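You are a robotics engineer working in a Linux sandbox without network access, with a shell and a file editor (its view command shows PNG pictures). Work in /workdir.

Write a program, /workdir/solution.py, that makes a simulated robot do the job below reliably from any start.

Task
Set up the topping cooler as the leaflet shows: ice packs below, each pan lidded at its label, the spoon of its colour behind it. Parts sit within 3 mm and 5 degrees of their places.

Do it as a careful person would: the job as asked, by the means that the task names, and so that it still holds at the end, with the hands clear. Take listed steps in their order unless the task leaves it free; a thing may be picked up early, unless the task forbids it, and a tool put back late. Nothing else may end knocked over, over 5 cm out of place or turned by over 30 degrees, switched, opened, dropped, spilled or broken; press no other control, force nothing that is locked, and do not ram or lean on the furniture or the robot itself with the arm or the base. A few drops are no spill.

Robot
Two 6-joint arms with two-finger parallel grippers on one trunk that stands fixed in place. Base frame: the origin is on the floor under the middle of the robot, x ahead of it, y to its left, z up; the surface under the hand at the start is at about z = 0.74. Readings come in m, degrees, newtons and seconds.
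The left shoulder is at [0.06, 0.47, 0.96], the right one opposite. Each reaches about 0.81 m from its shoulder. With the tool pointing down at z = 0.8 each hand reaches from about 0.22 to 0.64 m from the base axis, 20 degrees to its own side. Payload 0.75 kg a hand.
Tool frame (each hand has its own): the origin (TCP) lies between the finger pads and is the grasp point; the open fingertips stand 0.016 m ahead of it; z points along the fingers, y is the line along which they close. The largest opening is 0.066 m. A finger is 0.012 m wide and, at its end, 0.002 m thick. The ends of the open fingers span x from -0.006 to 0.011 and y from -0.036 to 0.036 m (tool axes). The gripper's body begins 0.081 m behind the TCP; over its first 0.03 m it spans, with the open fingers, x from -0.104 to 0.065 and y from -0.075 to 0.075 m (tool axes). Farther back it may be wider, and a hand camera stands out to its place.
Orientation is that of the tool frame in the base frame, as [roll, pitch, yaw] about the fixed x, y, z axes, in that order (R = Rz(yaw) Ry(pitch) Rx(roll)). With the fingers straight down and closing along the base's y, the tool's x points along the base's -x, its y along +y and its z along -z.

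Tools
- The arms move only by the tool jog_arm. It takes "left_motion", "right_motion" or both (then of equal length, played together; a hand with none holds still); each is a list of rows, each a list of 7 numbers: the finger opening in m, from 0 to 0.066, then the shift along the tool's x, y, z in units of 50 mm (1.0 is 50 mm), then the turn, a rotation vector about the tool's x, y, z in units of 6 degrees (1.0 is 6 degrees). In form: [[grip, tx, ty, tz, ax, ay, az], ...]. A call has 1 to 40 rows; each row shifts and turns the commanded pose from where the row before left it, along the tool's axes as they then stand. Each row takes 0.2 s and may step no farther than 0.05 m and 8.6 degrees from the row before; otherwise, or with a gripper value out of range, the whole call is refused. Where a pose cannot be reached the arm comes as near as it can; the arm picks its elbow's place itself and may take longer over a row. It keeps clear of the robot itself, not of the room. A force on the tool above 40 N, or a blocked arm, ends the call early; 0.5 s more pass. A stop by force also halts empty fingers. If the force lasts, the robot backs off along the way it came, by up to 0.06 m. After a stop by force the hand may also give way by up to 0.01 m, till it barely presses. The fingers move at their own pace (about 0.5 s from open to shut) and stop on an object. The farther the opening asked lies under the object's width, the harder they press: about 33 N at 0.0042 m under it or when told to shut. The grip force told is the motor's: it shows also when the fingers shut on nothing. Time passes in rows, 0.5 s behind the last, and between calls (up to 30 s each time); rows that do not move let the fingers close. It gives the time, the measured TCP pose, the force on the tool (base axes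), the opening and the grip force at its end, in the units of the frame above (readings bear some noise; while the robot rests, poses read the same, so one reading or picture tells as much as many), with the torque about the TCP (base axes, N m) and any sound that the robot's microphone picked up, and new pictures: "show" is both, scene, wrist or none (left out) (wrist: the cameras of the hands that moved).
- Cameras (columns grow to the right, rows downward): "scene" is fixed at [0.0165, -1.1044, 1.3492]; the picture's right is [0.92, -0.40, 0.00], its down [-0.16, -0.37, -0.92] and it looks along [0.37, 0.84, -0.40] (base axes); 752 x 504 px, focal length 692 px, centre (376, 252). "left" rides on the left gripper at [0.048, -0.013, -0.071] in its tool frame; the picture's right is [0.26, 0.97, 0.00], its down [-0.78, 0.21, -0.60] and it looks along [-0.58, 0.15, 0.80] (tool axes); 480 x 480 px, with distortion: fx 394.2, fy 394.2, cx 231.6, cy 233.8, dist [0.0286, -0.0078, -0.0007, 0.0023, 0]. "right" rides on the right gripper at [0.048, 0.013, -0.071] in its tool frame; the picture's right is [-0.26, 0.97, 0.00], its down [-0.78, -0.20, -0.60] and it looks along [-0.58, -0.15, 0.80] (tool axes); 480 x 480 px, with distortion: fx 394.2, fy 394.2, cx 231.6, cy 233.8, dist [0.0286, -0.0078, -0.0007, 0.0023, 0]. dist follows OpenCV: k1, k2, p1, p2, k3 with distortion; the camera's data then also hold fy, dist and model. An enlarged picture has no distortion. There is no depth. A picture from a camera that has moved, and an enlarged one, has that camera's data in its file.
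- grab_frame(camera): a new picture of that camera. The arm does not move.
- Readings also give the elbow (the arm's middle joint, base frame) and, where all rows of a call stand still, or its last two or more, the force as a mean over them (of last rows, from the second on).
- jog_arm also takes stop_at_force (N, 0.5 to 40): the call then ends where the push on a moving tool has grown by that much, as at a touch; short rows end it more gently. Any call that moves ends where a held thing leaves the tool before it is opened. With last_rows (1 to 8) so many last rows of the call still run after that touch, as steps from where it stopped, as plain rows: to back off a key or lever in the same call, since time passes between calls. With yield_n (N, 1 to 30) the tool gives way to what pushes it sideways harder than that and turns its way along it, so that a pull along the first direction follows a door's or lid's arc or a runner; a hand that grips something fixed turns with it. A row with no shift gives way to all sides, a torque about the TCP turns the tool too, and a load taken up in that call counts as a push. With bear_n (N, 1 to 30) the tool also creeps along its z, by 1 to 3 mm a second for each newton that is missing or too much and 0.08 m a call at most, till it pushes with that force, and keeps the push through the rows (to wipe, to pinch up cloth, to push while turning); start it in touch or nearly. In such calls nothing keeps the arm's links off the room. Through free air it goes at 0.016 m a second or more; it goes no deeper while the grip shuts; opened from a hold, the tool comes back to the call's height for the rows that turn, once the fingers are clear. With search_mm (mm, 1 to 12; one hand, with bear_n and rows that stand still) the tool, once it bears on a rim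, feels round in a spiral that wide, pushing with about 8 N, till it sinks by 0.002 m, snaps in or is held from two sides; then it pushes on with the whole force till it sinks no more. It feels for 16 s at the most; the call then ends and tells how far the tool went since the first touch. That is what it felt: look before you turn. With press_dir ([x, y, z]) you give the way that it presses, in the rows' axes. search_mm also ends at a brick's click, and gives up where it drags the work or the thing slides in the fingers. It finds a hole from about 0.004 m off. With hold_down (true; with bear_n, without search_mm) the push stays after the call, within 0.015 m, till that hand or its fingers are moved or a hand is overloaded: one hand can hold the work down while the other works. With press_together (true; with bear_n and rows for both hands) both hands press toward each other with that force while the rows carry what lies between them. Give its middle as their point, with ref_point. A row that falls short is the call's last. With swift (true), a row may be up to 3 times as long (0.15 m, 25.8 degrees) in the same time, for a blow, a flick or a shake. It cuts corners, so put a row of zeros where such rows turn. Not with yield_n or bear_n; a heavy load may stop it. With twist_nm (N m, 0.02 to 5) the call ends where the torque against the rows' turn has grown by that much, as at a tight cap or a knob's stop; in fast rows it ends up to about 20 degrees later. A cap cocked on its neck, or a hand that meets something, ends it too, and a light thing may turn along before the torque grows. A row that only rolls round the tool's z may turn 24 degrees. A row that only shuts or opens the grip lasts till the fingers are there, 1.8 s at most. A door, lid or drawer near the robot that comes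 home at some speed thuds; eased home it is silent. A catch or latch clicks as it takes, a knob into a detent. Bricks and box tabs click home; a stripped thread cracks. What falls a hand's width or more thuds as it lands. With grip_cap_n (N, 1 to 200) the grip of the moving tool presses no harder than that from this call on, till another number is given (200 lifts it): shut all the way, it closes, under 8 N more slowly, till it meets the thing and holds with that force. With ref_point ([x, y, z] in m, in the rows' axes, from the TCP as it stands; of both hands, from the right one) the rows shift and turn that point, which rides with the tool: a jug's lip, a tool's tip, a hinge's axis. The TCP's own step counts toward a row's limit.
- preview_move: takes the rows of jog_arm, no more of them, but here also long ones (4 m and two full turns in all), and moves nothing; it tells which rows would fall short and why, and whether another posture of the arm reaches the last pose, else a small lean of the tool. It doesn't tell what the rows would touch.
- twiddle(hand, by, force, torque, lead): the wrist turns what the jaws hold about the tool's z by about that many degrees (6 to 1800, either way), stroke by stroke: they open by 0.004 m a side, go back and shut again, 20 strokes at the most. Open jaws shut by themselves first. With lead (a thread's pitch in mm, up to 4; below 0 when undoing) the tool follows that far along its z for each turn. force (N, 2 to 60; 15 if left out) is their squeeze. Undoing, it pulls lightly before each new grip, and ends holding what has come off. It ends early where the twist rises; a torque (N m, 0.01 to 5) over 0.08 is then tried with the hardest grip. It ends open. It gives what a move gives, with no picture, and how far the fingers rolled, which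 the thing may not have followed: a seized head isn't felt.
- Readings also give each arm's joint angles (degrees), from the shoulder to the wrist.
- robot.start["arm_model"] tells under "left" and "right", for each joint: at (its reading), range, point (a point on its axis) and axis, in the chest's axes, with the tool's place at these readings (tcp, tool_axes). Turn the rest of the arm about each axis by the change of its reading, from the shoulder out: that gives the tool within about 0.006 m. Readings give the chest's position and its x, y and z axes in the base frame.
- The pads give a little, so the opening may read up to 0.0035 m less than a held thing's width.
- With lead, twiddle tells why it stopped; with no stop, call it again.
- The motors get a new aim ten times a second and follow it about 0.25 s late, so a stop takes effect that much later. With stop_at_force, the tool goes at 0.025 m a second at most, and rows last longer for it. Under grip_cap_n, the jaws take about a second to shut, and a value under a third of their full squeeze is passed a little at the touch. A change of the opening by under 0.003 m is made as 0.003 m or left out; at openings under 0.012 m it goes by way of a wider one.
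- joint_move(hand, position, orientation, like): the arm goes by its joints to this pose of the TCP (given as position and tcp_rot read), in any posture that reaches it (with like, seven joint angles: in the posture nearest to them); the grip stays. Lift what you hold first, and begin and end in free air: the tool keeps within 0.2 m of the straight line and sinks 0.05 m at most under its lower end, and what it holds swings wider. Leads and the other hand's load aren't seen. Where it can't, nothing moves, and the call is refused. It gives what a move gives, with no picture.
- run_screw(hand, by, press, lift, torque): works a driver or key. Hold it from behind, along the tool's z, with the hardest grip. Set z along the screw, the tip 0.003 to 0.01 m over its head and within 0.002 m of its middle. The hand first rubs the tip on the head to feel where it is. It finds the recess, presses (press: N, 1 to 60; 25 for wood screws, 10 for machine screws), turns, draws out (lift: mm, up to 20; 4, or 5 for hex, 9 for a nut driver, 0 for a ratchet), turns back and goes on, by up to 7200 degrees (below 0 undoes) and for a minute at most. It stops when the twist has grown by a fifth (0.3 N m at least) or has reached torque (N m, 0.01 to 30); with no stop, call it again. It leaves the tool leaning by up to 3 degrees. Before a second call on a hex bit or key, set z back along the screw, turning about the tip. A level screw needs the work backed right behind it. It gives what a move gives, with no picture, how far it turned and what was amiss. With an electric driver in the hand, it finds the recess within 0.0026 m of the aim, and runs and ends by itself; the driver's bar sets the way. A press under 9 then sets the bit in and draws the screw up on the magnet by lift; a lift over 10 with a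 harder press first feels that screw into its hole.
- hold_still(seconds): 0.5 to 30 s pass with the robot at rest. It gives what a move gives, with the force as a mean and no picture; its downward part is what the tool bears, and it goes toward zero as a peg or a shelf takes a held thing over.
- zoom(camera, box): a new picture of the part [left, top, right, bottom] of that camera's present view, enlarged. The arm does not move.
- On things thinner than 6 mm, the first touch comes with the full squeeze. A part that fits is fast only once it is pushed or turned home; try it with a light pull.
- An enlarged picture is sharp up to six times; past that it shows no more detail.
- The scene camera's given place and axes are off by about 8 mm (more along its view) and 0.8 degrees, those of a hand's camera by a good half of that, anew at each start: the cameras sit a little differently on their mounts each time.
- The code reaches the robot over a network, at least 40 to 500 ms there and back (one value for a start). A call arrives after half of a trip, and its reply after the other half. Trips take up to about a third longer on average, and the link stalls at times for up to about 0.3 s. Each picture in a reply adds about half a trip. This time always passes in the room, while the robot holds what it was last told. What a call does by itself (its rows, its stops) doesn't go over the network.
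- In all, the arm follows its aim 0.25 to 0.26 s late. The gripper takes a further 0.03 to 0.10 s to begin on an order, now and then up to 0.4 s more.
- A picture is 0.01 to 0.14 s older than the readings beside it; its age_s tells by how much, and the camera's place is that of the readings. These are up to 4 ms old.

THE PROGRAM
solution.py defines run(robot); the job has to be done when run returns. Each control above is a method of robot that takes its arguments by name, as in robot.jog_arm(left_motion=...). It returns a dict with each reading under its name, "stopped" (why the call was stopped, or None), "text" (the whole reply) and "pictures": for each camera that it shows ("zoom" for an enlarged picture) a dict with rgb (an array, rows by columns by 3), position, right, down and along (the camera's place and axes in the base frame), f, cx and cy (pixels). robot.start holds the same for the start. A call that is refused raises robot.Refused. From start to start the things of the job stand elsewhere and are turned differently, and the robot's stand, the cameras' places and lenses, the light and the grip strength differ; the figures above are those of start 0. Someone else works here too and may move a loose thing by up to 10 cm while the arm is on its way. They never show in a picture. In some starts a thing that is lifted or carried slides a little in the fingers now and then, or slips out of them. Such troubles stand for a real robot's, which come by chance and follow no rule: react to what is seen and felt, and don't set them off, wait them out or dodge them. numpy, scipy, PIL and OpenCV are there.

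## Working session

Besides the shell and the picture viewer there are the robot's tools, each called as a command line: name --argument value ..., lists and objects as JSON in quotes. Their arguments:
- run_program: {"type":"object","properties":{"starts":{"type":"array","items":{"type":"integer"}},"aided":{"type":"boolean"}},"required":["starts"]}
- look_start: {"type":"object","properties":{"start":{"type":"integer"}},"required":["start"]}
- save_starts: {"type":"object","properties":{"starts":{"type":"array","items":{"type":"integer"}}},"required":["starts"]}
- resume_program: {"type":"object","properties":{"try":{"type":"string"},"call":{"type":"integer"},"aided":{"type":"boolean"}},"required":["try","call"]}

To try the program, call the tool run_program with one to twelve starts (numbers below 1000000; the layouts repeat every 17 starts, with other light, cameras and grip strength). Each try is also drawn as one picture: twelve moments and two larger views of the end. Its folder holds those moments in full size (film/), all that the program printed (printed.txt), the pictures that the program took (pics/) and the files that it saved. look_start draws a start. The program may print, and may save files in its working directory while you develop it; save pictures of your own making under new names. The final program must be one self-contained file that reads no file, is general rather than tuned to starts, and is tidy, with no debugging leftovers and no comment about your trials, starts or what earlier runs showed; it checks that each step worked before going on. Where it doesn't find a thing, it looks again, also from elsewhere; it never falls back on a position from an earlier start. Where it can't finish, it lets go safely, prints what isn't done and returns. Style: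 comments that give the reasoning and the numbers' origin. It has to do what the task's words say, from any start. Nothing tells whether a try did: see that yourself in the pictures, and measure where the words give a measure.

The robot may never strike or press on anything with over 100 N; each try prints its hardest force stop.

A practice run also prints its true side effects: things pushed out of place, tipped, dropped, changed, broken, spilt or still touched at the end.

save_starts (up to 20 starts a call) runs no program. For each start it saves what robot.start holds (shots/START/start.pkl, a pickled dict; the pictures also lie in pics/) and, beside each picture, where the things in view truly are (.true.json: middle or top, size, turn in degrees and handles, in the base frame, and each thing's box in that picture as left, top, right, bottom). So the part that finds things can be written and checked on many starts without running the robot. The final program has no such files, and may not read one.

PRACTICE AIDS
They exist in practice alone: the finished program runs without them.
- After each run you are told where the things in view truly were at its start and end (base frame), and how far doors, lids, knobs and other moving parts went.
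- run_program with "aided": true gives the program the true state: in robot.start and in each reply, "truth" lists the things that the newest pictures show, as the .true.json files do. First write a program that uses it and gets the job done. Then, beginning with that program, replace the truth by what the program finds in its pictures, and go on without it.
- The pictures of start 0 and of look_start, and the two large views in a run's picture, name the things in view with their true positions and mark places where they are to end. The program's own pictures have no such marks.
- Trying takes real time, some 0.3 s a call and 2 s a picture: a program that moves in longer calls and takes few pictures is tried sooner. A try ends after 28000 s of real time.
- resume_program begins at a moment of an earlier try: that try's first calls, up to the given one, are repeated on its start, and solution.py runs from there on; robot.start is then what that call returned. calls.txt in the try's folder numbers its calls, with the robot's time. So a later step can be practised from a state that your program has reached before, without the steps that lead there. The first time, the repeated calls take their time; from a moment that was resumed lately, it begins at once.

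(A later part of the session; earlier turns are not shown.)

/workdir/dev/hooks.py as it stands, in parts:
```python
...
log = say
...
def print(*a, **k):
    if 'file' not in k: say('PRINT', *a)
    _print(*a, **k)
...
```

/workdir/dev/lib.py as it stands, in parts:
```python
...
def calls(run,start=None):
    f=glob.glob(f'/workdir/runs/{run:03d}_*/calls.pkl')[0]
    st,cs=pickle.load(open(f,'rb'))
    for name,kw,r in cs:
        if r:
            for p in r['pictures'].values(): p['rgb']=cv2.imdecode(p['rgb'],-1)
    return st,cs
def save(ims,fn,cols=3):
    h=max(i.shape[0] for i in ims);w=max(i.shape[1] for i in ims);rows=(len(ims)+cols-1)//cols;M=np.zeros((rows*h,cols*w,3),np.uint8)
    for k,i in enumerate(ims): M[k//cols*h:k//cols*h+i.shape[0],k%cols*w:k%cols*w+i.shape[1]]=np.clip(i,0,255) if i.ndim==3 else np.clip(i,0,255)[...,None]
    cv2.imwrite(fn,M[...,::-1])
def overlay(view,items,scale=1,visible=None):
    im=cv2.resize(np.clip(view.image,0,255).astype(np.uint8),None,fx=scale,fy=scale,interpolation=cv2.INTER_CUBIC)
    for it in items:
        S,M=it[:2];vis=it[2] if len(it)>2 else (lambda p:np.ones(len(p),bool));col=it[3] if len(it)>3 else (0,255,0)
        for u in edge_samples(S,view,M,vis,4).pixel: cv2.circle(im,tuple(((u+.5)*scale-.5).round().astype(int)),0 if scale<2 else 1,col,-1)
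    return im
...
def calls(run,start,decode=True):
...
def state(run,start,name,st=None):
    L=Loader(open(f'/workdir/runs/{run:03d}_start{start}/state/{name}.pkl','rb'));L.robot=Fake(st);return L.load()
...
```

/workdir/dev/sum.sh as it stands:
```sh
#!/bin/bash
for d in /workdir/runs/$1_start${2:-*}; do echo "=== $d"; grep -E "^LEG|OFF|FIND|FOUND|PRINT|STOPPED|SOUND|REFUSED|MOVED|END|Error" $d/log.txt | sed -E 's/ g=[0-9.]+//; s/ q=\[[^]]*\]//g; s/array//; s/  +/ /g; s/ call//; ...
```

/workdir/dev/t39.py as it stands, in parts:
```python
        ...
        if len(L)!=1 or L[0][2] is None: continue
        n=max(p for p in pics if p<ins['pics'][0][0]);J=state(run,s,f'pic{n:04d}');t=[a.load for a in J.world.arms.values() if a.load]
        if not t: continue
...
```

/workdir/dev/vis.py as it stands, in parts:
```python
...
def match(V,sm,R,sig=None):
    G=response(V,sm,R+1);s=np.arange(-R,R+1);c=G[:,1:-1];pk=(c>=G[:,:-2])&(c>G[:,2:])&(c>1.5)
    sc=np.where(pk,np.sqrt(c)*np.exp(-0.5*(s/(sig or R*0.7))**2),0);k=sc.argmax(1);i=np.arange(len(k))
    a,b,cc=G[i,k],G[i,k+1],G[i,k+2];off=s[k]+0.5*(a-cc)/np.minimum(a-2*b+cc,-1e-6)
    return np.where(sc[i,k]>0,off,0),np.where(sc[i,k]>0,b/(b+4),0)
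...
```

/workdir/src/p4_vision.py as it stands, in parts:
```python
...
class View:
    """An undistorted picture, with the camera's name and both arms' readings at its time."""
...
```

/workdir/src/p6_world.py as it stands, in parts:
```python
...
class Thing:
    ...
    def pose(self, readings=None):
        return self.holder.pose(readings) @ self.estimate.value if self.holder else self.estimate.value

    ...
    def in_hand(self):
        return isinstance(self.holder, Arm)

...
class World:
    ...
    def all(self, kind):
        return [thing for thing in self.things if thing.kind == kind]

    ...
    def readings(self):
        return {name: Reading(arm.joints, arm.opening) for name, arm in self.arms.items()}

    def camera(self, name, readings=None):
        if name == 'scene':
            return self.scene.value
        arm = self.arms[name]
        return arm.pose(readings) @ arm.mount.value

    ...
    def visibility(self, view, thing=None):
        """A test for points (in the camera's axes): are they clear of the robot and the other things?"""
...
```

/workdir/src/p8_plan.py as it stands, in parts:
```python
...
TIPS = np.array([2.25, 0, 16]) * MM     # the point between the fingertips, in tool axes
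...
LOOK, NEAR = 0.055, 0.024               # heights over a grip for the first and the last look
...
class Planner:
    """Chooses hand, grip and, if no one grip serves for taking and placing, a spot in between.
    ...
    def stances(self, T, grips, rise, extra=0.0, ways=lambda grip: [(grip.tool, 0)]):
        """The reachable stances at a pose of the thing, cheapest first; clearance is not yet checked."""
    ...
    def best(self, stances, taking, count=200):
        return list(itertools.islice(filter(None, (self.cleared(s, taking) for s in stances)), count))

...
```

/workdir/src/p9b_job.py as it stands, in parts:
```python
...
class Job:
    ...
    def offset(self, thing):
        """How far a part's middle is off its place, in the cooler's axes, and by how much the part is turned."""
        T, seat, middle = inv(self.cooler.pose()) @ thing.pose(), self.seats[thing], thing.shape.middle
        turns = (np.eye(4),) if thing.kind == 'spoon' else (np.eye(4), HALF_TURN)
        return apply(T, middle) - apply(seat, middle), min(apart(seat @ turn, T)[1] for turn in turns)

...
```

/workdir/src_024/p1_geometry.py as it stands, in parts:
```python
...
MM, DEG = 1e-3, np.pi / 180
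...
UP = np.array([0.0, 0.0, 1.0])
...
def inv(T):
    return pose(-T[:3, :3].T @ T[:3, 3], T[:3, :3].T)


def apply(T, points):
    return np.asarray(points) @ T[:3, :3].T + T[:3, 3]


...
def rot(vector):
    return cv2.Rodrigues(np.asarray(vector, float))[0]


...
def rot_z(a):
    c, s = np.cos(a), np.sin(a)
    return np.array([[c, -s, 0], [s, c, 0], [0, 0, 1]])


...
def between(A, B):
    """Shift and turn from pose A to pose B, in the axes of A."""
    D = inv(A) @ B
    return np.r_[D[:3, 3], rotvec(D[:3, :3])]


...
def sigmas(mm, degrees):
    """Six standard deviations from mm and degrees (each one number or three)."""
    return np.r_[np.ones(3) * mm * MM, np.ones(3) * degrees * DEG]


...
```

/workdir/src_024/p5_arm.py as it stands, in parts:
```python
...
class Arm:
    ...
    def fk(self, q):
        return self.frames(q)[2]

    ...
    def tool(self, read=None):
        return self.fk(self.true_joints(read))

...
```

View /workdir/dev/m0.png

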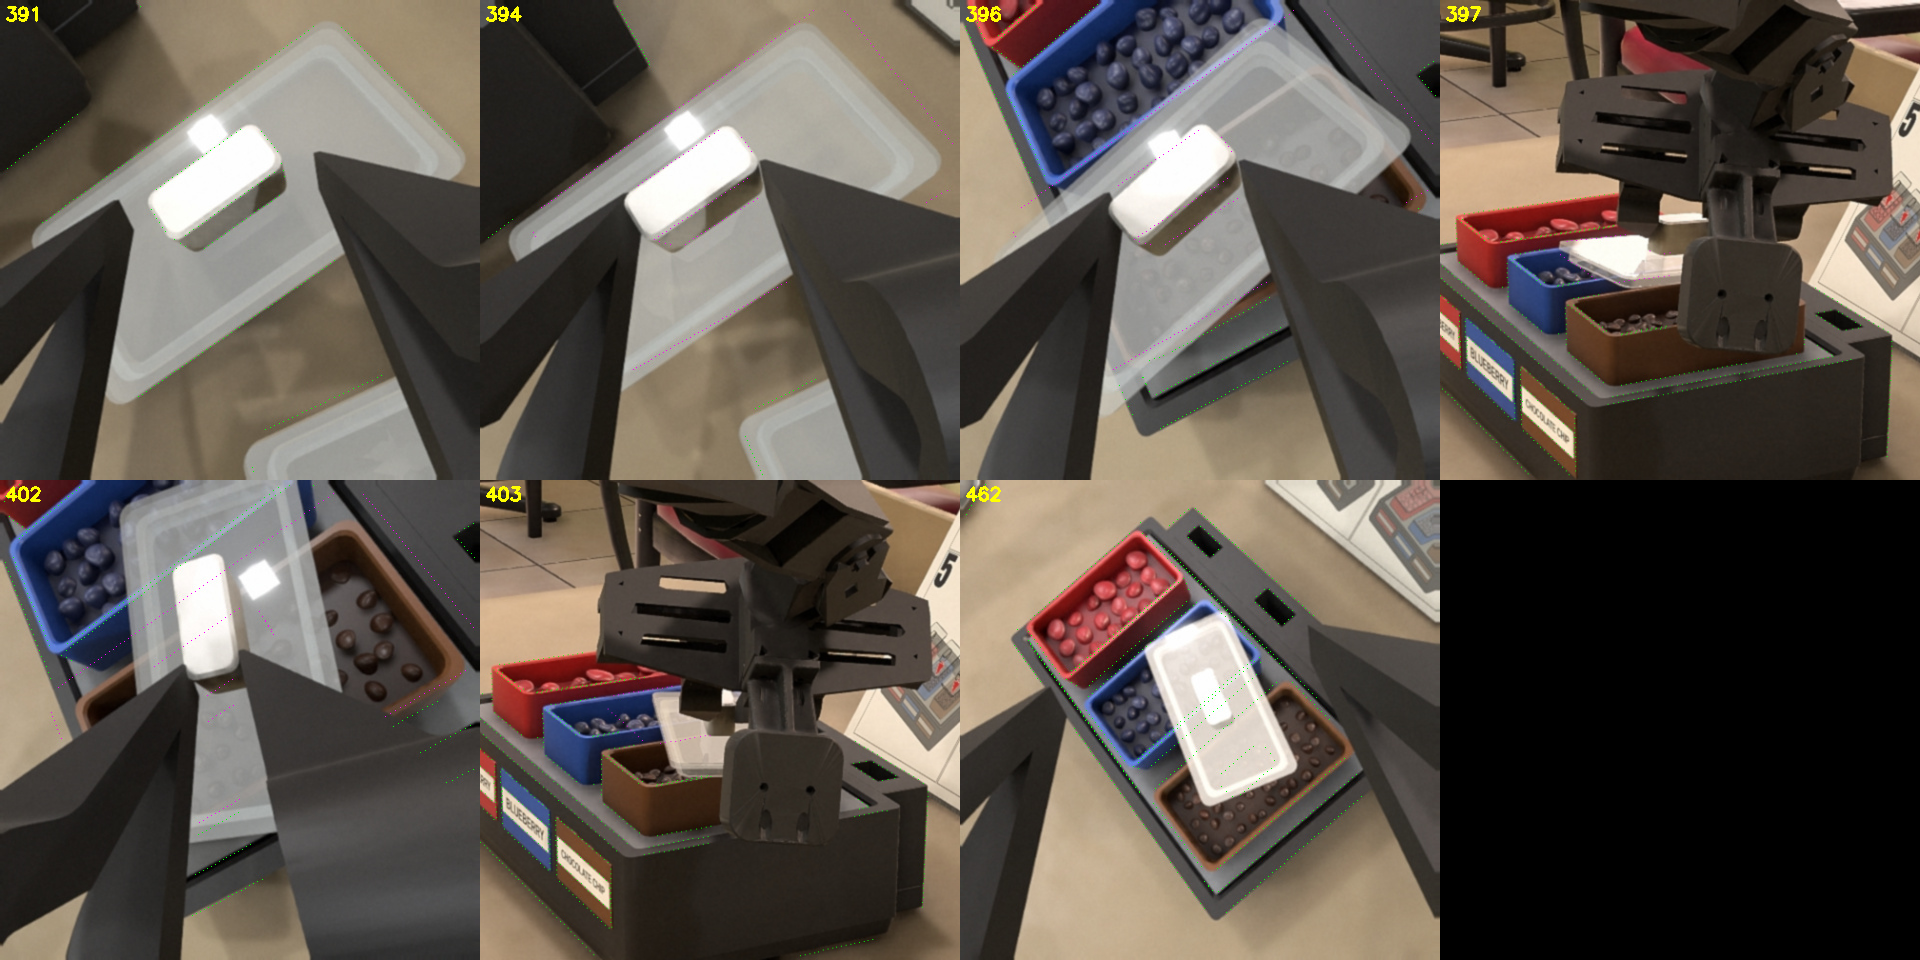

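```bash
cd /workdir/dev && cat > t45.py <<'E'
import re,glob,numpy as np,collections,sys
S=collections.defaultdict(list)
for d in sorted(glob.glob('/workdir/runs/02[3456]_start*')):
    L=open(d+'/log.txt').read().split('\n');held=None;block=[];pic=0
    for i,l in enumerate(L):
        m=re.match(r'leg call (\d+) t=\d+ ([a-z ]+) (left|right)',l)
        if m: held=m[2]
        if l.startswith(('LEG','FIND')): held=None
        m=re.match(r'\s+picture (\d+)',l)
        if m: pic=int(m[1])
        m=re.match(r'\s+see ([a-z ]+) (True|False) (.*) \[(.*)\]',l)
        if not m or m[1] in('cooler','stand'): continue
        j=i
        while L[j].startswith('    see'): j+=1
        kind=m[1].split()[-1];fits=re.findall(r'([lrs])(\d+):([\d.]+)',m[3])
        insp=L[j].startswith(('  OFF','  off'))
        last=j==i+1
        if insp: sit='insp'
        elif last and (L[j].startswith('leg') or (held==m[1] and not L[j].startswith('LEG'))): sit='held'
        elif last: sit='stand'
        else: continue
        for cam in ('lr','s'):
            f=[(float(s),int(n)) for c,n,s in fits if c in cam]
            if f: S[kind,sit,cam].append((*max(f),d[-10:],pic))
for k in sorted(S):
    v=sorted(S[k]);a=np.array([x[0] for x in v])
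    print(*k,len(v),np.percentile(a,[1,5,25,50]).round(2),'n~',int(np.median([x[1] for x in v])),*[f'{s}/{n}@{d.split("t")[-1]}:{p}' for s,n,d,p in v[:4]])
E
python t45.py
```

```text
frame held lr 91 [0.6  0.63 0.69 0.75] n~ 128 0.59/98@1:285 0.6/109@10:179 0.62/101@6:162 0.62/171@7:343
frame held s 57 [0.75 0.76 0.79 0.82] n~ 356 0.75/353@4:147 0.75/365@5:214 0.75/429@10:182 0.76/248@13:208
frame insp lr 227 [0.29 0.72 0.85 0.89] n~ 72 0.0/35@0:766 0.03/27@1:926 0.28/36@0:539 0.32/63@3:603
frame insp s 88 [0.68 0.7  0.86 0.9 ] n~ 95 0.65/36@3:705 0.68/33@3:755 0.68/35@3:460 0.69/36@3:528
frame stand lr 94 [0.47 0.52 0.63 0.67] n~ 228 0.4/213@0:211 0.47/147@0:219 0.47/306@0:209 0.49/181@7:280
lid held lr 444 [0.4  0.6  0.69 0.74] n~ 83 0.31/135@12:430 0.31/161@12:397 0.32/44@12:446 0.32/98@12:403
lid held s 298 [0.36 0.46 0.59 0.66] n~ 68 0.03/43@2:465 0.27/69@1:697 0.35/69@1:707 0.36/73@3:584
lid insp lr 343 [0.48 0.64 0.72 0.77] n~ 78 0.28/84@12:845 0.38/41@1:660 0.4/86@12:463 0.47/23@4:653
lid insp s 313 [0.5  0.59 0.68 0.73] n~ 77 0.32/57@12:845 0.42/81@12:463 0.5/68@8:643 0.5/70@9:590
lid stand lr 368 [0.51 0.56 0.65 0.7 ] n~ 107 0.5/99@7:619 0.5/99@7:501 0.51/107@7:586 0.51/112@7:607
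lid stand s 51 [0.5  0.59 0.65 0.69] n~ 76 0.45/85@10:524 0.54/86@12:850 0.58/78@12:976 0.6/77@12:1162
pack held lr 204 [0.37 0.46 0.57 0.63] n~ 95 0.33/79@1:201 0.34/78@1:204 0.37/86@9:79 0.42/85@9:65
pack held s 105 [0.27 0.35 0.48 0.55] n~ 25 0.21/45@2:152 0.27/47@12:106 0.33/45@3:97 0.34/43@10:88
pack insp lr 125 [0.15 0.31 0.38 0.48] n~ 30 0.06/19@7:399 0.13/18@2:269 0.2/33@2:269 0.27/29@9:218
pack insp s 51 [0.18 0.32 0.56 0.67] n~ 19 0.11/17@9:175 0.25/21@3:233 0.32/15@8:187 0.32/20@3:155
pack stand lr 146 [0.51 0.55 0.71 0.76] n~ 101 0.19/98@3:130 0.49/95@9:59 0.53/94@3:162 0.54/81@1:163
pack stand s 7 [0.36 0.38 0.42 0.51] n~ 19 0.36/25@8:162 0.42/22@8:166 0.43/27@8:159 0.51/12@12:95
pan held lr 395 [0.67 0.7  0.77 0.81] n~ 107 0.62/104@3:534 0.63/104@3:520 0.63/104@3:527 0.67/110@11:411
pan held s 266 [0.31 0.61 0.68 0.71] n~ 118 0.27/78@7:519 0.29/81@7:507 0.3/124@7:493 0.32/123@7:501
pan insp lr 386 [0.05 0.46 0.61 0.7 ] n~ 45 0.0/18@7:646 0.0/19@3:776 0.02/17@7:806 0.03/19@11:528
pan insp s 389 [0.52 0.62 0.78 0.82] n~ 54 0.45/102@6:435 0.46/102@6:367 0.5/101@10:434 0.52/87@10:475
pan stand lr 345 [0.61 0.67 0.75 0.8 ] n~ 118 0.27/112@11:232 0.56/138@5:242 0.59/120@1:346 0.6/103@0:350
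pan stand s 33 [0.4  0.45 0.57 0.77] n~ 129 0.38/147@10:262 0.44/112@10:265 0.45/105@10:272 0.45/133@8:307
spoon held lr 348 [0.38 0.64 0.75 0.8 ] n~ 39 0.16/24@5:684 0.19/45@5:779 0.31/19@5:1041 0.34/12@5:673
spoon held s 226 [0.71 0.75 0.81 0.86] n~ 60 0.58/63@5:829 0.68/64@5:1064 0.71/59@13:807 0.71/69@3:683
spoon insp lr 113 [0.55 0.6  0.73 0.8 ] n~ 26 0.49/27@12:1489 0.55/27@12:1399 0.55/28@12:1449 0.56/28@12:1498
spoon insp s 160 [0.7  0.76 0.84 0.87] n~ 40 0.64/41@5:1022 0.7/37@7:719 0.7/37@7:802 0.7/41@10:883
spoon stand lr 317 [0.45 0.47 0.58 0.74] n~ 61 0.42/84@3:1152 0.44/80@3:1083 0.45/73@3:926 0.45/73@3:967
spoon stand s 28 [0.71 0.78 0.85 0.89] n~ 40 0.69/43@5:1002 0.76/44@5:803 0.81/44@5:1026 0.81/45@5:1034
```

```bash
cd /workdir/dev && cat > t45.py <<'E'
import re,glob,numpy as np,collections,sys
S=collections.defaultdict(list)
for d in sorted(glob.glob(f'/workdir/runs/{sys.argv[1]}_start*')):
    L=open(d+'/log.txt').read().split('\n');held=None;block=[];pic=0
    for i,l in enumerate(L):
        m=re.match(r'leg call (\d+) t=\d+ ([a-z ]+) (left|right)',l)
        if m: held=m[2]
        if l.startswith(('LEG','FIND')) or 'OFF' in l: held=None
        m=re.match(r'\s+picture (\d+)',l)
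        if m: pic=int(m[1])
        m=re.match(r'\s+see ([a-z ]+) (True|False) (.*) \[(.*)\]',l)
        if not m: continue
        j=i
        while L[j].startswith('    see'): j+=1
        kind=m[1].split()[-1];fits=re.findall(r'([lrs])(?:(\d+):([\d.]+)|-)',m[3])
        insp=L[j].startswith(('  OFF','  off'))
        last=j==i+1
        if insp: sit='insp' if kind in('lid','spoon','cooler') or (held==m[1]) else None
        elif kind in('cooler','stand'): sit='holder'
        elif last and (L[j].startswith('leg') or (held==m[1] and not L[j].startswith('LEG'))): sit='held'
        elif last: sit='stand'
        else: continue
        if not sit: continue
        k=len({c for c,_,_ in fits});sc=[]
        for g in range(0,len(fits),k):
            f=np.array([(float(s),int(n)) for c,n,s in fits[g:g+k] if n])
            if len(f): sc.append((round(np.average(f[:,0],weights=f[:,1]**.5),2),int(f[:,1].sum())))
        if sc: S[kind,sit].append((*max(sc),d[-10:],pic))
for k in sorted(S):
    v=sorted(S[k]);a=np.array([x[0] for x in v])
    print(*k,len(v),np.percentile(a,[5,50]).round(2),*[f'{s}/{n}@{d.split("_")[0][-1]}.{d.split("t")[-1]}:{p}' for s,n,d,p in v[:(16 if k==('lid','held') else 7)]])
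E
python t45.py '02[3456]'
```

```text
cooler holder 1312 [0.53 0.66] 0.0/23@3.1:137 0.0/33@3.1:105 0.28/188@3.1:165 0.34/91@3.0:379 0.35/129@3.1:133 0.38/191@5.5:670 0.38/222@5.5:872
cooler insp 282 [0.58 0.66] 0.54/296@3.2:594 0.55/279@3.7:888 0.55/601@4.6:871 0.56/532@3.7:646 0.56/600@4.10:1026 0.57/405@3.7:981 0.57/510@3.2:269
frame held 91 [0.65 0.77] 0.59/98@3.1:285 0.6/109@4.10:179 0.62/101@4.6:162 0.63/130@4.5:171 0.64/130@3.2:252 0.66/127@4.9:187 0.67/109@5.7:262
frame insp 18 [0.79 0.86] 0.76/733@5.13:229 0.8/721@4.10:208 0.82/709@5.3:274 0.83/646@5.7:312 0.84/620@3.2:269 0.84/711@5.11:228 0.86/652@3.4:159
frame stand 94 [0.52 0.67] 0.4/213@3.0:211 0.47/147@3.0:219 0.47/306@3.0:209 0.49/181@5.7:280 0.51/144@3.1:281 0.53/175@4.10:174 0.53/218@4.5:235
lid held 444 [0.57 0.7 ] 0.35/127@5.12:430 0.39/126@5.12:403 0.39/189@5.12:397 0.41/134@5.12:442 0.42/71@5.12:446 0.47/107@5.12:455 0.47/113@5.12:450 0.47/151@5.12:394 0.49/67@4.6:563 0.52/79@5.3:541 0.52/207@5.12:778 0.53/152@3.1:697 0.54/79@5.7:552 0.54/152@3.1:707 0.55/139@3.7:629 0.55/150@3.3:584
lid insp 343 [0.64 0.75] 0.28/127@5.12:845 0.31/169@5.12:463 0.38/41@3.1:660 0.47/23@3.4:653 0.5/63@3.0:840 0.53/72@4.5:1210 0.59/150@4.9:590
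lid stand 368 [0.56 0.7 ] 0.5/99@3.7:619 0.5/99@5.7:501 0.51/107@3.7:586 0.51/112@5.7:607 0.51/152@5.12:765 0.52/102@3.7:617 0.52/121@4.9:567
pack held 204 [0.46 0.61] 0.33/79@3.1:201 0.39/142@4.3:97 0.42/141@3.3:154 0.43/134@4.9:65 0.44/103@4.9:69 0.44/129@5.3:169 0.45/116@3.1:204
pack insp 55 [0.48 0.63] 0.31/60@4.9:175 0.46/59@5.3:233 0.47/56@4.3:155 0.49/54@4.10:165 0.49/60@4.8:155 0.49/62@5.5:151 0.5/62@4.5:153
pack stand 146 [0.55 0.76] 0.19/98@5.3:130 0.49/95@4.9:59 0.53/94@5.3:162 0.54/81@3.1:163 0.54/101@3.1:133 0.54/103@3.1:101 0.54/109@4.3:91
pan held 395 [0.69 0.77] 0.52/197@3.7:519 0.53/240@3.7:501 0.53/242@3.7:493 0.54/200@3.7:507 0.56/198@3.7:512 0.64/200@3.4:180 0.65/215@4.10:296
pan insp 69 [0.65 0.75] 0.61/165@4.10:434 0.63/206@4.8:339 0.64/208@4.6:258 0.65/206@4.8:299 0.65/217@4.3:479 0.65/218@4.3:235 0.65/219@4.3:432
pan stand 345 [0.66 0.8 ] 0.27/112@5.11:232 0.54/224@4.10:262 0.56/138@5.5:242 0.57/239@4.10:265 0.59/120@3.1:346 0.59/242@4.10:272 0.6/103@3.0:350
spoon held 357 [0.73 0.82] 0.16/24@5.5:684 0.19/45@4.5:779 0.63/48@5.5:1041 0.66/20@5.7:761 0.67/33@4.9:790 0.67/35@3.3:701 0.67/71@4.5:998
spoon insp 161 [0.73 0.84] 0.64/41@4.5:1022 0.67/69@5.12:1489 0.69/70@5.12:1449 0.7/41@4.10:883 0.7/70@5.12:1498 0.72/65@5.7:874 0.72/70@5.12:1399
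spoon stand 322 [0.47 0.76] 0.42/84@4.3:1152 0.44/80@4.3:1083 0.45/73@4.3:926 0.45/73@4.3:967 0.45/74@4.3:1027 0.45/74@4.3:1299 0.45/75@4.3:1171
stand holder 131 [0.74 0.84] 0.66/97@3.7:892 0.68/106@5.7:723 0.69/81@5.12:1351 0.7/112@4.9:672 0.7/127@4.9:594 0.72/102@4.8:647 0.73/96@5.13:697
```

```bash
cd /workdir/dev && cat > t46.py <<'E'
from lib import *
import lib,re
J=state(25,12,'leg0381');W=J.world;t=sorted(W.all('lid'),key=lambda t:t.pose()[0,3])[0];P=Planner(W,t,[])
def wide(grip):
    tip, level = apply(grip.tool, TIPS), np.cross(grip.tool[:3, 1], UP)
    for roll, yaw in itertools.product((0, 8, -8,16,-16), (0,6,-6, 12, -12,18,-18, 24, -24)):
        turn = pose(tip + UP * abs(roll) * DEG * grip.opening / 2, rot_z(yaw * DEG) @ rot(level * roll * DEG))
        yield turn @ pose(-tip) @ grip.tool, abs(roll) / 3 + abs(yaw) / 6
for ways in (askew,wide):
  print(ways.__name__)
  for s in sorted(P.best(P.stances(t.pose(),P.grips,LOOK,ways=ways),True),key=lambda s:s.cost+s.grip.cost)[:12]:
    T=s.arm.fk(s.joints);y=(inv(t.pose())@T)[:3,1];print(s.arm.name,round(s.cost,1),s.grip.cost,s.grip.width,'tilt',round(np.arccos(-T[2,2])/DEG),'y',y.round(2),(s.joints/DEG).round())
E
python t46.py; grep -h "^LEG call" ../runs/02[345]*/log.txt | awk '{for(i=1;i<=NF;i++) if($i ~ /^c=/){split($i,a,"=");if(a[2]>4 && $0 !~ /spoon/) print; break}}' | cut -c1-120
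```

```text
askew
right 3.6 0.0 0.014 tilt 41 y [-0.   -0.99 -0.14] [  42.   63.   50.  -37.   37. -109.]
right 3.5 0.25 0.014 tilt 41 y [-0.   -0.99 -0.14] [  43.   62.   53.  -39.   37. -107.]
right 3.7 0.25 0.014 tilt 41 y [-0.   -0.99 -0.14] [  42.   64.   48.  -36.   38. -110.]
right 3.8 0.25 0.014 tilt 30 y [ 0.21 -0.98  0.  ] [  40.   67.   38.  -19.   50. -141.]
right 4.1 0.0 0.014 tilt 41 y [-0.   -0.99 -0.14] [ 42.  63.  50. 143. -37.  71.]
right 4.0 0.25 0.014 tilt 41 y [-0.   -0.99 -0.14] [ 43.  62.  53. 141. -37.  73.]
right 4.1 0.25 0.014 tilt 31 y [ 0.   -0.99 -0.14] [  40.   66.   41.  -19.   47. -126.]
right 4.2 0.25 0.014 tilt 41 y [-0.   -0.99 -0.14] [ 42.  64.  48. 144. -38.  70.]
right 4.3 0.25 0.014 tilt 30 y [ 0.21 -0.98  0.  ] [ 40.  67.  38. 161. -50.  39.]
right 4.6 0.0 0.014 tilt 31 y [ 0.   -0.99 -0.14] [  40.   68.   37.  -19.   49. -127.]
right 4.7 0.0 0.014 tilt 40 y [ 0.41 -0.91  0.  ] [  39.   60.   58.  -25.   26. -144.]
right 4.6 0.25 0.014 tilt 31 y [ 0.   -0.99 -0.14] [ 40.  66.  41. 161. -47.  54.]
wide
right 3.6 0.0 0.014 tilt 41 y [-0.   -0.99 -0.14] [  42.   63.   50.  -37.   37. -109.]
right 3.5 0.25 0.014 tilt 41 y [-0.   -0.99 -0.14] [  43.   62.   53.  -39.   37. -107.]
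right 3.7 0.25 0.014 tilt 41 y [-0.   -0.99 -0.14] [  42.   64.   48.  -36.   38. -110.]
right 3.8 0.25 0.014 tilt 30 y [ 0.21 -0.98  0.  ] [  40.   67.   38.  -19.   50. -141.]
right 4.1 0.0 0.014 tilt 41 y [-0.   -0.99 -0.14] [ 42.  63.  50. 143. -37.  71.]
right 4.0 0.25 0.014 tilt 41 y [-0.   -0.99 -0.14] [ 43.  62.  53. 141. -37.  73.]
right 4.1 0.25 0.014 tilt 31 y [ 0.   -0.99 -0.14] [  40.   66.   41.  -19.   47. -126.]
right 4.2 0.25 0.014 tilt 41 y [-0.   -0.99 -0.14] [ 42.  64.  48. 144. -38.  70.]
right 4.5 0.0 0.014 tilt 40 y [ 0.31 -0.95  0.  ] [  40.   61.   55.  -31.   30. -133.]
right 4.2 0.25 0.014 tilt 30 y [ 0.31 -0.95  0.  ] [  39.   65.   42.  -16.   46. -148.]
right 4.5 0.0 0.014 tilt 41 y [ 0.1  -0.98 -0.14] [  41.   61.   54.  -34.   32. -116.]
right 4.3 0.25 0.014 tilt 30 y [ 0.21 -0.98  0.  ] [ 40.  67.  38. 161. -50.  39.]
LEG call 381 t=768 lid right g=1.5 at [ 0.623 -0.07   0.74 ] c=6.2 tilt=50F q=[27 62 59 63 31 96] -> seat [0.535 0.041 0
LEG call 1287 t=2317 lid right g=0.2 at [ 0.753 -0.286  0.739] c=5.5 tilt=40F q=[  20   68   41  -27   37 -137] -> spot 
```

```bash
cd /workdir && sed -n '/^LEG call 1287/,/^LEG call 1312/p' runs/025_start12/log.txt | grep -E "see|leg|LEG" | cut -c1-170; echo; dev/sum.sh 025 5 | grep -v " OFF .* \(ice\|frame\|pan\|lid\)" | sed -n '/brown spoon/,$p' | cut -c1-170 | head -50
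```

```text
LEG call 1287 t=2317 lid right g=0.2 at [ 0.753 -0.286  0.739] c=5.5 tilt=40F q=[  20   68   41  -27   37 -137] -> spot [0.3  0.   0.74] c=0.7 tilt=40F q=[48 44 91 57 47 
    see lid True r118:0.79 [-3.1 -0.9  0.8 -0.  -0.3 -0.1]
    see lid True r132:0.66 r132:0.66 [-0.4 -0.3  0.3  0.  -0.1 -0. ]
    see lid True r135:0.78 [ 0.2 -0.1 -0.   0.  -0.   0. ]
    see lid True r98:0.73 [ 2.5  0.5  0.4  0.2 -0.3  1.9]
leg call 1303 t=2352 lid right g=0.0 at [ 0.751 -0.281  0.77 ] c=0.0 tilt=41F q=[  21   63   45  -29   38 -137] -> spot [0.3  0.   0.74] c=0.8 tilt=41F q=[47 44 92 59 46 
    see lid True r98:0.82 [-0.  -0.  -0.   0.2  0.  -0.1]
    see lid True r97:0.72 [ 0.4 -0.  -0.3 -0.  -0.1 -0.1]
LEG call 1312 t=2378 lid left g=0.0 at [0.301 0.    0.74 ] c=0.4 tilt=0F q=[-63  49  69   0  62  -3] -> seat [0.536 0.198 0.832] c=0.4 tilt=0 q=[-30  46  56   0  78 -30] 

LEG 639 t=1140 brown spoon left at [0.386 0.504] c=1.5 55F -> seat [0.631 0.03] c=4.7 58F (0s)
PRINT the left arm is at the end of its reach; trying again
PRINT the left arm is at the end of its reach; trying again
PRINT the brown spoon is not where it was; trying again
FIND 684 brown spoon [ 0.236 -0.]
FOUND 709 brown spoon [ 0.319 -0.027] -52 [-1. -0. -0.] None [([0.309, -0.019,], -141.0, 90)] 33s
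LEG 709 t=1273 brown spoon right at [0.279 0.024] c=0.7 20F -> spot [0.3 0.185] c=0.6 20F (1s)
LEG 730 t=1308 brown spoon left at [0.299 0.184] c=1.0 30F -> seat [0.633 0.032] c=5.3 58 (0s)
 OFF left brown spoon [ 2.4 10.1 -1.6] 10.9 TRUE (([ 2.1, 10. , -2. ]), 0.0, 12)
LEG 799 t=1403 brown spoon left at [0.631 0.028] c=3.9 58F -> seat [0.631 0.03] c=5.3 58F (0s)
PRINT the left arm is at the end of its reach; trying again
 OFF left brown spoon [ 2.5 -1.2 -0. ] 5.2 TRUE (([ 2.1, -1. , 0. ]), 0.0, 3)
LEG 888 t=1510 brown spoon left at [0.631 0.029] c=4.9 58 -> seat [0.631 0.029] c=8.1 58 (0s)
LEG 904 t=1529 brown spoon left at [0.629 0.028] c=5.7 57 -> seat [0.631 0.029] c=8.1 58 (1s)
STOPPED 906 time_s: 1533.8
PRINT the left arm was stopped (stopped in row 8 (left hand): the arm was blocked; the commanded pose is now the measured one); trying again
LEG 908 t=1536 brown spoon left at [0.629 0.028] c=6.2 57 -> seat [0.631 0.029] c=8.1 58 (1s)
 OFF left brown spoon [ 2.2 10. -2.1] 13.2 TRUE (([ 2.1, 10. , -2. ]), 0.0, 13)
LEG 998 t=1646 brown spoon left at [0.63 0.025] c=2.9 58F -> seat [0.631 0.029] c=8.5 58F (0s)
 OFF left brown spoon [ 2.4 -0.7 0.1] 2.3 TRUE (([ 2.1, -1. , 0. ]), 0.0, 3)
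LEG 1050 t=1714 blue spoon left at [0.476 0.496] c=1.6 55F -> seat [0.632 0.108] c=3.0 58F (0s)
 OFF left blue spoon [ 2.3 0.1 -0.1] 2.4 TRUE (([2.1, 0. , 0. ]), 0.0, 3)
LEG 1095 t=1789 red spoon left at [0.431 0.501] c=1.3 25 -> seat [0.634 0.187] c=1.8 28 (0s)
 OFF left red spoon [ 2. 0.1 -0.2] 2.5 TRUE (([2.1, 0. , 0. ]), 1.0, 2)
 OFF right brown spoon [ 2.3 -0.7 -0. ] 2.6 TRUE (([ 2.1, -1. , 0. ]), 0.0, 3)
 OFF right blue spoon [ 2.3 0.1 -0.3] 2.7 TRUE (([2.1, 0. , 0. ]), 0.0, 3)
 OFF right red spoon [2.2 0.3 0. ] 2.7 TRUE (([2.1, 0. , 0. ]), 1.0, 2)
 OFF left brown spoon [ 2.3 -0.8 -0. ] 2.6 TRUE (([ 2.1, -1. , 0. ]), 0.0, 3)
 OFF left blue spoon [ 2.3 0.1 -0.2] 2.8 TRUE (([2.1, 0. , 0. ]), 0.0, 3)
 OFF left red spoon [ 2. 0.1 -0.2] 3.0 TRUE (([2.1, 0. , 0. ]), 1.0, 2)
END 1157 1889.7 1765.3990278244019
```

```bash
cd /workdir && sed -n '/^LEG call 639/,/^FIND 684/p' runs/025_start5/log.txt | grep -v -E "picture|see (frame|ice|.* pan|lid)" | sed -E 's/  +/ /g' | cut -c1-200 | sed -n '8,60p'; cd dev; cat > t47.py <<'E'
from lib import *
for run,s in [(25,3),(25,5),(24,5),(25,7),(25,11),(25,12),(25,13),(24,6),(24,8),(24,9),(24,10)]:
    fs=sorted(glob.glob(f'/workdir/runs/{run:03d}_start{s}/state/leg*'))
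    for f in (fs[0],fs[-1]):
        J=state(run,s,f[-11:-4]);W=J.world
        print(run,s,*[f'{(a.offset.value/DEG).round(1)} m{(between(a.given_mount,a.mount.value)/sigmas(1,1)).round(1)}' for a in W.arms.values()])
E
python t47.py | sed -E 's/  +/ /g; s/\[ /[/g'
```

```text
 see stand True l64:0.88 [-0.1 0.3 0.6 -0.2 -0.2 -0.1]
 see red spoon True l41:0.80 [-0.1 -0. 0.3 0. -0. -0. ]
 see blue spoon True l21:0.79 [-0.1 -0. 0. -0. 0. 0. ]
 see brown spoon True l40:0.75 [ 0.1 0.1 0.5 0.2 -0.1 -0. ]
 settle 646 [1.2] [-0.1 0. 0.2 -0.8 0.1 0.6]
 settle 648 [5.6 2.6 1.5] [-0.2 0.1 0.1 -0.5 -0. 0.4]
 settle 649 [6.6 1.4] [-0.2 0. 0. -0.4 -0.1 0.3]
 see stand True l74:0.86 [-0. 0.3 -0. -0.1 -0.1 -0. ]
 see red spoon True l38:0.79 [-0. -0.1 0. 0. 0. -0. ]
 see blue spoon True l13:0.87 [-0.1 0.1 -0. 0. 0. -0. ]
 see brown spoon True l50:0.84 [-0.1 0.3 0.9 0.2 -0.1 0. ]
 settle 652 [2.6 2.1 0.8] [-0. 0.2 -0. -0.5 0.3 0.6]
 move 654 left 10 [ 18. -22. 153. -99. 20. -66.] [-0.3 0. -0.1 -0.3 -0.4 -0. ]
 see brown spoon True l19:0.87 [-1. 0.2 -0.2 0.2 0.5 0.1]
leg call 655 t=1166 brown spoon left g=0.0 at [0.384 0.505 0.82 ] c=0.0 tilt=54F q=[ 19 -22 153 -99 20 -66] -> seat [0.631 0.03 0.757] c=3.3 tilt=58F q=[-48 62 40 57 48 104] (0s)
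 move 657 left 65 [-48. 59. 31. 50. 54. 116.] [ 0.4 0.2 -0.3 1. -0.3 -0.6]
 see cooler True s117:0.63 l63:0.24 l63:0.24 s117:0.63 s117:0.63 l39:0.31 l39:0.32 s106:0.70 [ 2.9 3.4 -2. 0. -0.1 -0. ]
 see brown spoon True l21:0.29 s61:0.83 s61:0.83 l18:0.09 l20:0.30 s61:0.83 s61:0.83 l15:0.36 l19:0.28 s61:0.83 s61:0.83 l14:0.43 [ 1.5 0.4 3.4 -0.3 -2.5 -0.4]
 settle 664 [15.9 9. 9.4 5.5 6.5 4.5] [ 0.1 -0.3 1.2 0.4 -0.3 -0.4]
 settle 668 [2.8 2.6 6.3 2.4 3.7] [ 0.1 -0.6 1.4 0.6 -0.4 -0.7]
 see cooler True s136:0.50 l53:0.19 l53:0.19 s136:0.50 s136:0.50 l52:0.19 l55:0.18 s136:0.50 [-0. 0. -0. 0. -0. 0.]
 see brown spoon True l17:0.21 s61:0.18 s61:0.18 l17:0.21 l14:0.63 s58:0.85 [ 3.8 1.3 -0.7 0.3 -2. -0. ]
 settle 670 [15.3] [ 0.1 -0.6 1.4 0.6 -0.4 -0.7]
PRINT the left arm is at the end of its reach; trying again
leg call 670 t=1193 brown spoon left g=0.0 at [0.638 0.046 0.803] c=0.0 tilt=54F q=[-47 67 19 45 61 122] -> seat [0.633 0.032 0.755] c=8.8 tilt=54F q=[-46 61 40 48 43 115] (0s)
 see cooler True s73:0.76 l49:0.17 l49:0.15 s73:0.76 s72:0.76 l47:0.31 l49:0.29 s72:0.76 [ 0.1 -0. -0. -0. 0. -0. ]
 see brown spoon True l15:0.07 s67:0.66 s67:0.66 l12:0.34 l13:0.30 s68:0.81 s68:0.81 l- [ 6.7 -1.3 -2.5 -0.6 -3.2 -0.7]
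 settle 673 [11.5] [ 0. 0.4 0.4 0.7 -0.1 -0.7]
PRINT the left arm is at the end of its reach; trying again
leg call 673 t=1196 brown spoon left g=0.0 at [0.645 0.032 0.834] c=0.0 tilt=54F q=[-46 57 32 40 52 127] -> spot [0.235 0. 0.74 ] c=0.5 tilt=34F q=[-79 35 84 39 62 81] (0s)
 move 674 left 31 [-79. 32. 82. 38. 65. 84.] [0.5 0.3 0. 0.3 0.9 1.1]
 settle 678 [15.5 8.3 4.1 1.4] [ 0.2 0.4 0.3 0.4 0.2 -0.1]
 settle 680 [5.7 2.3 1. ] [ 0.1 0.4 0.3 0.4 0.2 -0.1]
 see brown spoon False l44:0.12 l24:0.16 [0. 0. 0. 0. 0. 0.]
PRINT the brown spoon is not where it was; trying again
FIND 684 brown spoon [ 0.236 -0. 0.74 ]
25 3 [0.1 -0.1 -0.2 -1.6 -2. 3.5] m[2.6 -1.7 -3.4 0.4 -0.1 -0.1] [-0.9 -0.2 0. 0.9 0.6 0.7] m[-1.3 -0.3 1.1 0. 0. 0. ]
25 3 [0. -0.1 -0.2 -1.6 -2. 3.5] m[2.6 -2. -3.5 0.4 -0.1 -0.1] [-1. -0.2 0. 0.9 0.7 0.6] m[-1.3 -0.4 0.9 -0. 0. 0. ]
25 5 [0.5 -0. -0.3 -4.3 -4.2 -3.4] m[-6.2 3. -3.8 0. 0.1 -0.1] [-0.4 0.5 -0.5 -2.3 0.4 3. ] m[1. 1.5 -3.8 0.2 -0.3 0.2]
25 5 [0.5 -0.1 -0.3 -4.2 -4.2 -3.4] m[-6. 3.1 -4. 0.1 0.1 -0.1] [-0.5 0.5 -0.5 -2.2 0.4 3.1] m[1.2 1.4 -3.9 0.1 -0.4 0.2]
24 5 [0.5 0. -0.3 -4.3 -4.2 -3.3] m[-6.2 3. -3.8 0. 0.1 -0.1] [-0.4 0.6 -0.7 -2.3 0.5 3.1] m[0.9 1.4 -3.8 0.1 -0.3 0.2]
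24 5 [0.6 -0.1 -0.3 -4.3 -4.3 -3.3] m[-6. 2.8 -3.9 0. 0.1 -0. ] [-0.5 0.6 -0.7 -2.3 0.4 3.2] m[1.1 1.4 -3.9 0.1 -0.3 0.2]
25 7 [0.9 -0.2 0.2 -0.3 1.4 -0.3] m[1.6 -5.3 5.5 -0.1 0. -0.5] [-0. -0.2 0.1 2.1 -1.9 0.1] m[4. 0.5 -13.7 -0.4 -0.1 -0.1]
25 7 [0.9 -0.1 0.2 -0.3 1.4 -0.3] m[1.5 -5.4 5.5 -0.1 0. -0.5] [-0. -0.3 0.1 2.1 -1.9 0.1] m[3.9 0.3 -13.6 -0.4 -0.1 -0.1]
25 11 [0.9 -0.5 0. -3.4 -2.3 4.3] m[-2.6 -3.5 -2.5 0.2 -0. -0. ] [-0.7 -0.1 -0.3 0.5 -0.3 -1.8] m[-2.9 0.9 -10.5 0. -0.2 0.2]
25 11 [0.8 -0.4 -0.1 -3.4 -2.2 4.4] m[-2.6 -3.7 -2.7 0.1 -0. -0. ] [-0.7 -0.1 -0.4 0.6 -0.3 -1.8] m[-3.1 0.6 -10.5 -0.1 -0.2 0.2]
25 12 [0.7 -0.1 -0.3 -2. -1.1 -3.8] m[-1.3 2.1 -7.1 0.3 0.2 0.2] [-0.8 -0.4 0.5 1.5 -1.3 0.1] m[3.2 -2.5 -2.6 0.7 -0.5 -0.1]
25 12 [0.6 -0.2 -0.3 -2. -1.2 -3.8] m[-1.2 1.2 -7. 0.2 0.2 0.2] [-0.8 -0.5 0.5 1.5 -1.3 0. ] m[3.2 -2.6 -2.6 0.7 -0.5 -0. ]
25 13 [0.8 -0.3 0.4 -0. 1.2 5.6] m[-1.2 -1.6 7.7 -0.1 -0.2 0.1] [-0.1 -0.2 -0. 2.4 -1.6 2.5] m[1.4 2.9 -1.3 -0.1 -0.2 -0. ]
25 13 [0.8 -0.3 0.4 0. 1.2 5.6] m[-1.1 -2. 7.6 -0.2 -0.2 0.1] [-0.1 -0.2 -0.1 2.4 -1.6 2.4] m[1.5 2.7 -1.3 -0.2 -0.2 -0. ]
24 6 [0.9 -0.2 0.1 -1.8 1. 2. ] m[-1.5 -1.4 7.6 0.4 -0. -0. ] [1.4 0. 0.1 -3.3 -0.8 -0. ] m[-1.5 3.5 -6.5 0.5 -0.3 0.4]
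24 6 [0.8 -0.2 0.1 -1.8 1. 2. ] m[-1.4 -1.7 7.6 0.3 -0.1 -0. ] [1.4 0. 0.1 -3.3 -0.9 -0.1] m[-1.4 3.3 -6.5 0.4 -0.3 0.4]
24 8 [0.1 -0.4 0.2 0.5 -0.4 1.6] m[-2.4 3.9 4.1 0.5 0.2 0.1] [-2. -0.6 0.1 6.4 -0.3 3.7] m[1.8 -1.2 -0.6 0.3 -0.1 0. ]
24 8 [0.1 -0.3 0.1 0.5 -0.3 1.7] m[-2.5 3.6 4.2 0.5 0.2 0.1] [-2.1 -0.6 0. 6.5 -0.3 3.6] m[1.9 -1.4 -0.5 0.2 -0.1 0. ]
24 9 [-1.2 0. -0.1 3.6 0.1 -0.8] m[1.5 -2.2 4.8 0.2 0.1 0.1] [0.1 0. -0.1 0.4 -0.6 -1.3] m[-2.4 1. -0.5 0.6 -0.5 -0.1]
24 9 [-1.2 0.1 -0.2 3.6 0. -0.8] m[1.7 -2.5 4.8 0.1 0. 0.2] [0.1 0. -0.1 0.4 -0.6 -1.3] m[-2.4 0.8 -0.6 0.6 -0.5 -0. ]
24 10 [-1.1 0. 0.1 1.7 1. 1.5] m[-6.2 2.2 3.6 -0.3 -0. 0.1] [-1.7 -0.2 0.2 3.5 3.8 -0.9] m[2.1 -1.9 -5.9 0.3 -0.4 0.1]
24 10 [-1.2 0.1 -0.1 1.7 1. 1.6] m[-6.2 1.7 3.7 -0.4 0. 0.1] [-1.7 -0.2 0.2 3.5 3.9 -0.8] m[1.6 -2.4 -6.1 0.1 -0.3 0. ]
```

```bash
cd /workdir/dev; cat > t48.py <<'E'
from lib import *
run,s=int(sys.argv[1]),int(sys.argv[2]);st,cs=calls(run,s,False);ims=[]
for n in map(int,sys.argv[3:]):
    J=state(run,s,f'pic{n:04d}');W=J.world;name,kw,r=cs[n-1]
    p=dict(next(iter(r['pictures'].values())));p['rgb']=cv2.imdecode(p['rgb'],-1);v=View(p,kw['camera'],W.readings())
    items=[(t.shape,inv(W.camera(v.camera,v.readings))@t.pose(),W.visibility(v,t),(255,0,255) if t.in_hand() else (0,255,0)) for t in W.things if t.kind!='leaflet']
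    v.image=255*(np.clip(v.image,0,255)/255)**.7
    im=overlay(v,items,2)
    if v.camera=='scene': im=im[:960,272:1232]
    im=cv2.resize(im,(720,720),interpolation=cv2.INTER_AREA);cv2.putText(im,str(n),(5,20),0,.6,(255,255,0),2);ims.append(im)
save(ims,'m0.png',2)
E
python t48.py 25 5 655 658 659 669
```

```text
(no output)
```

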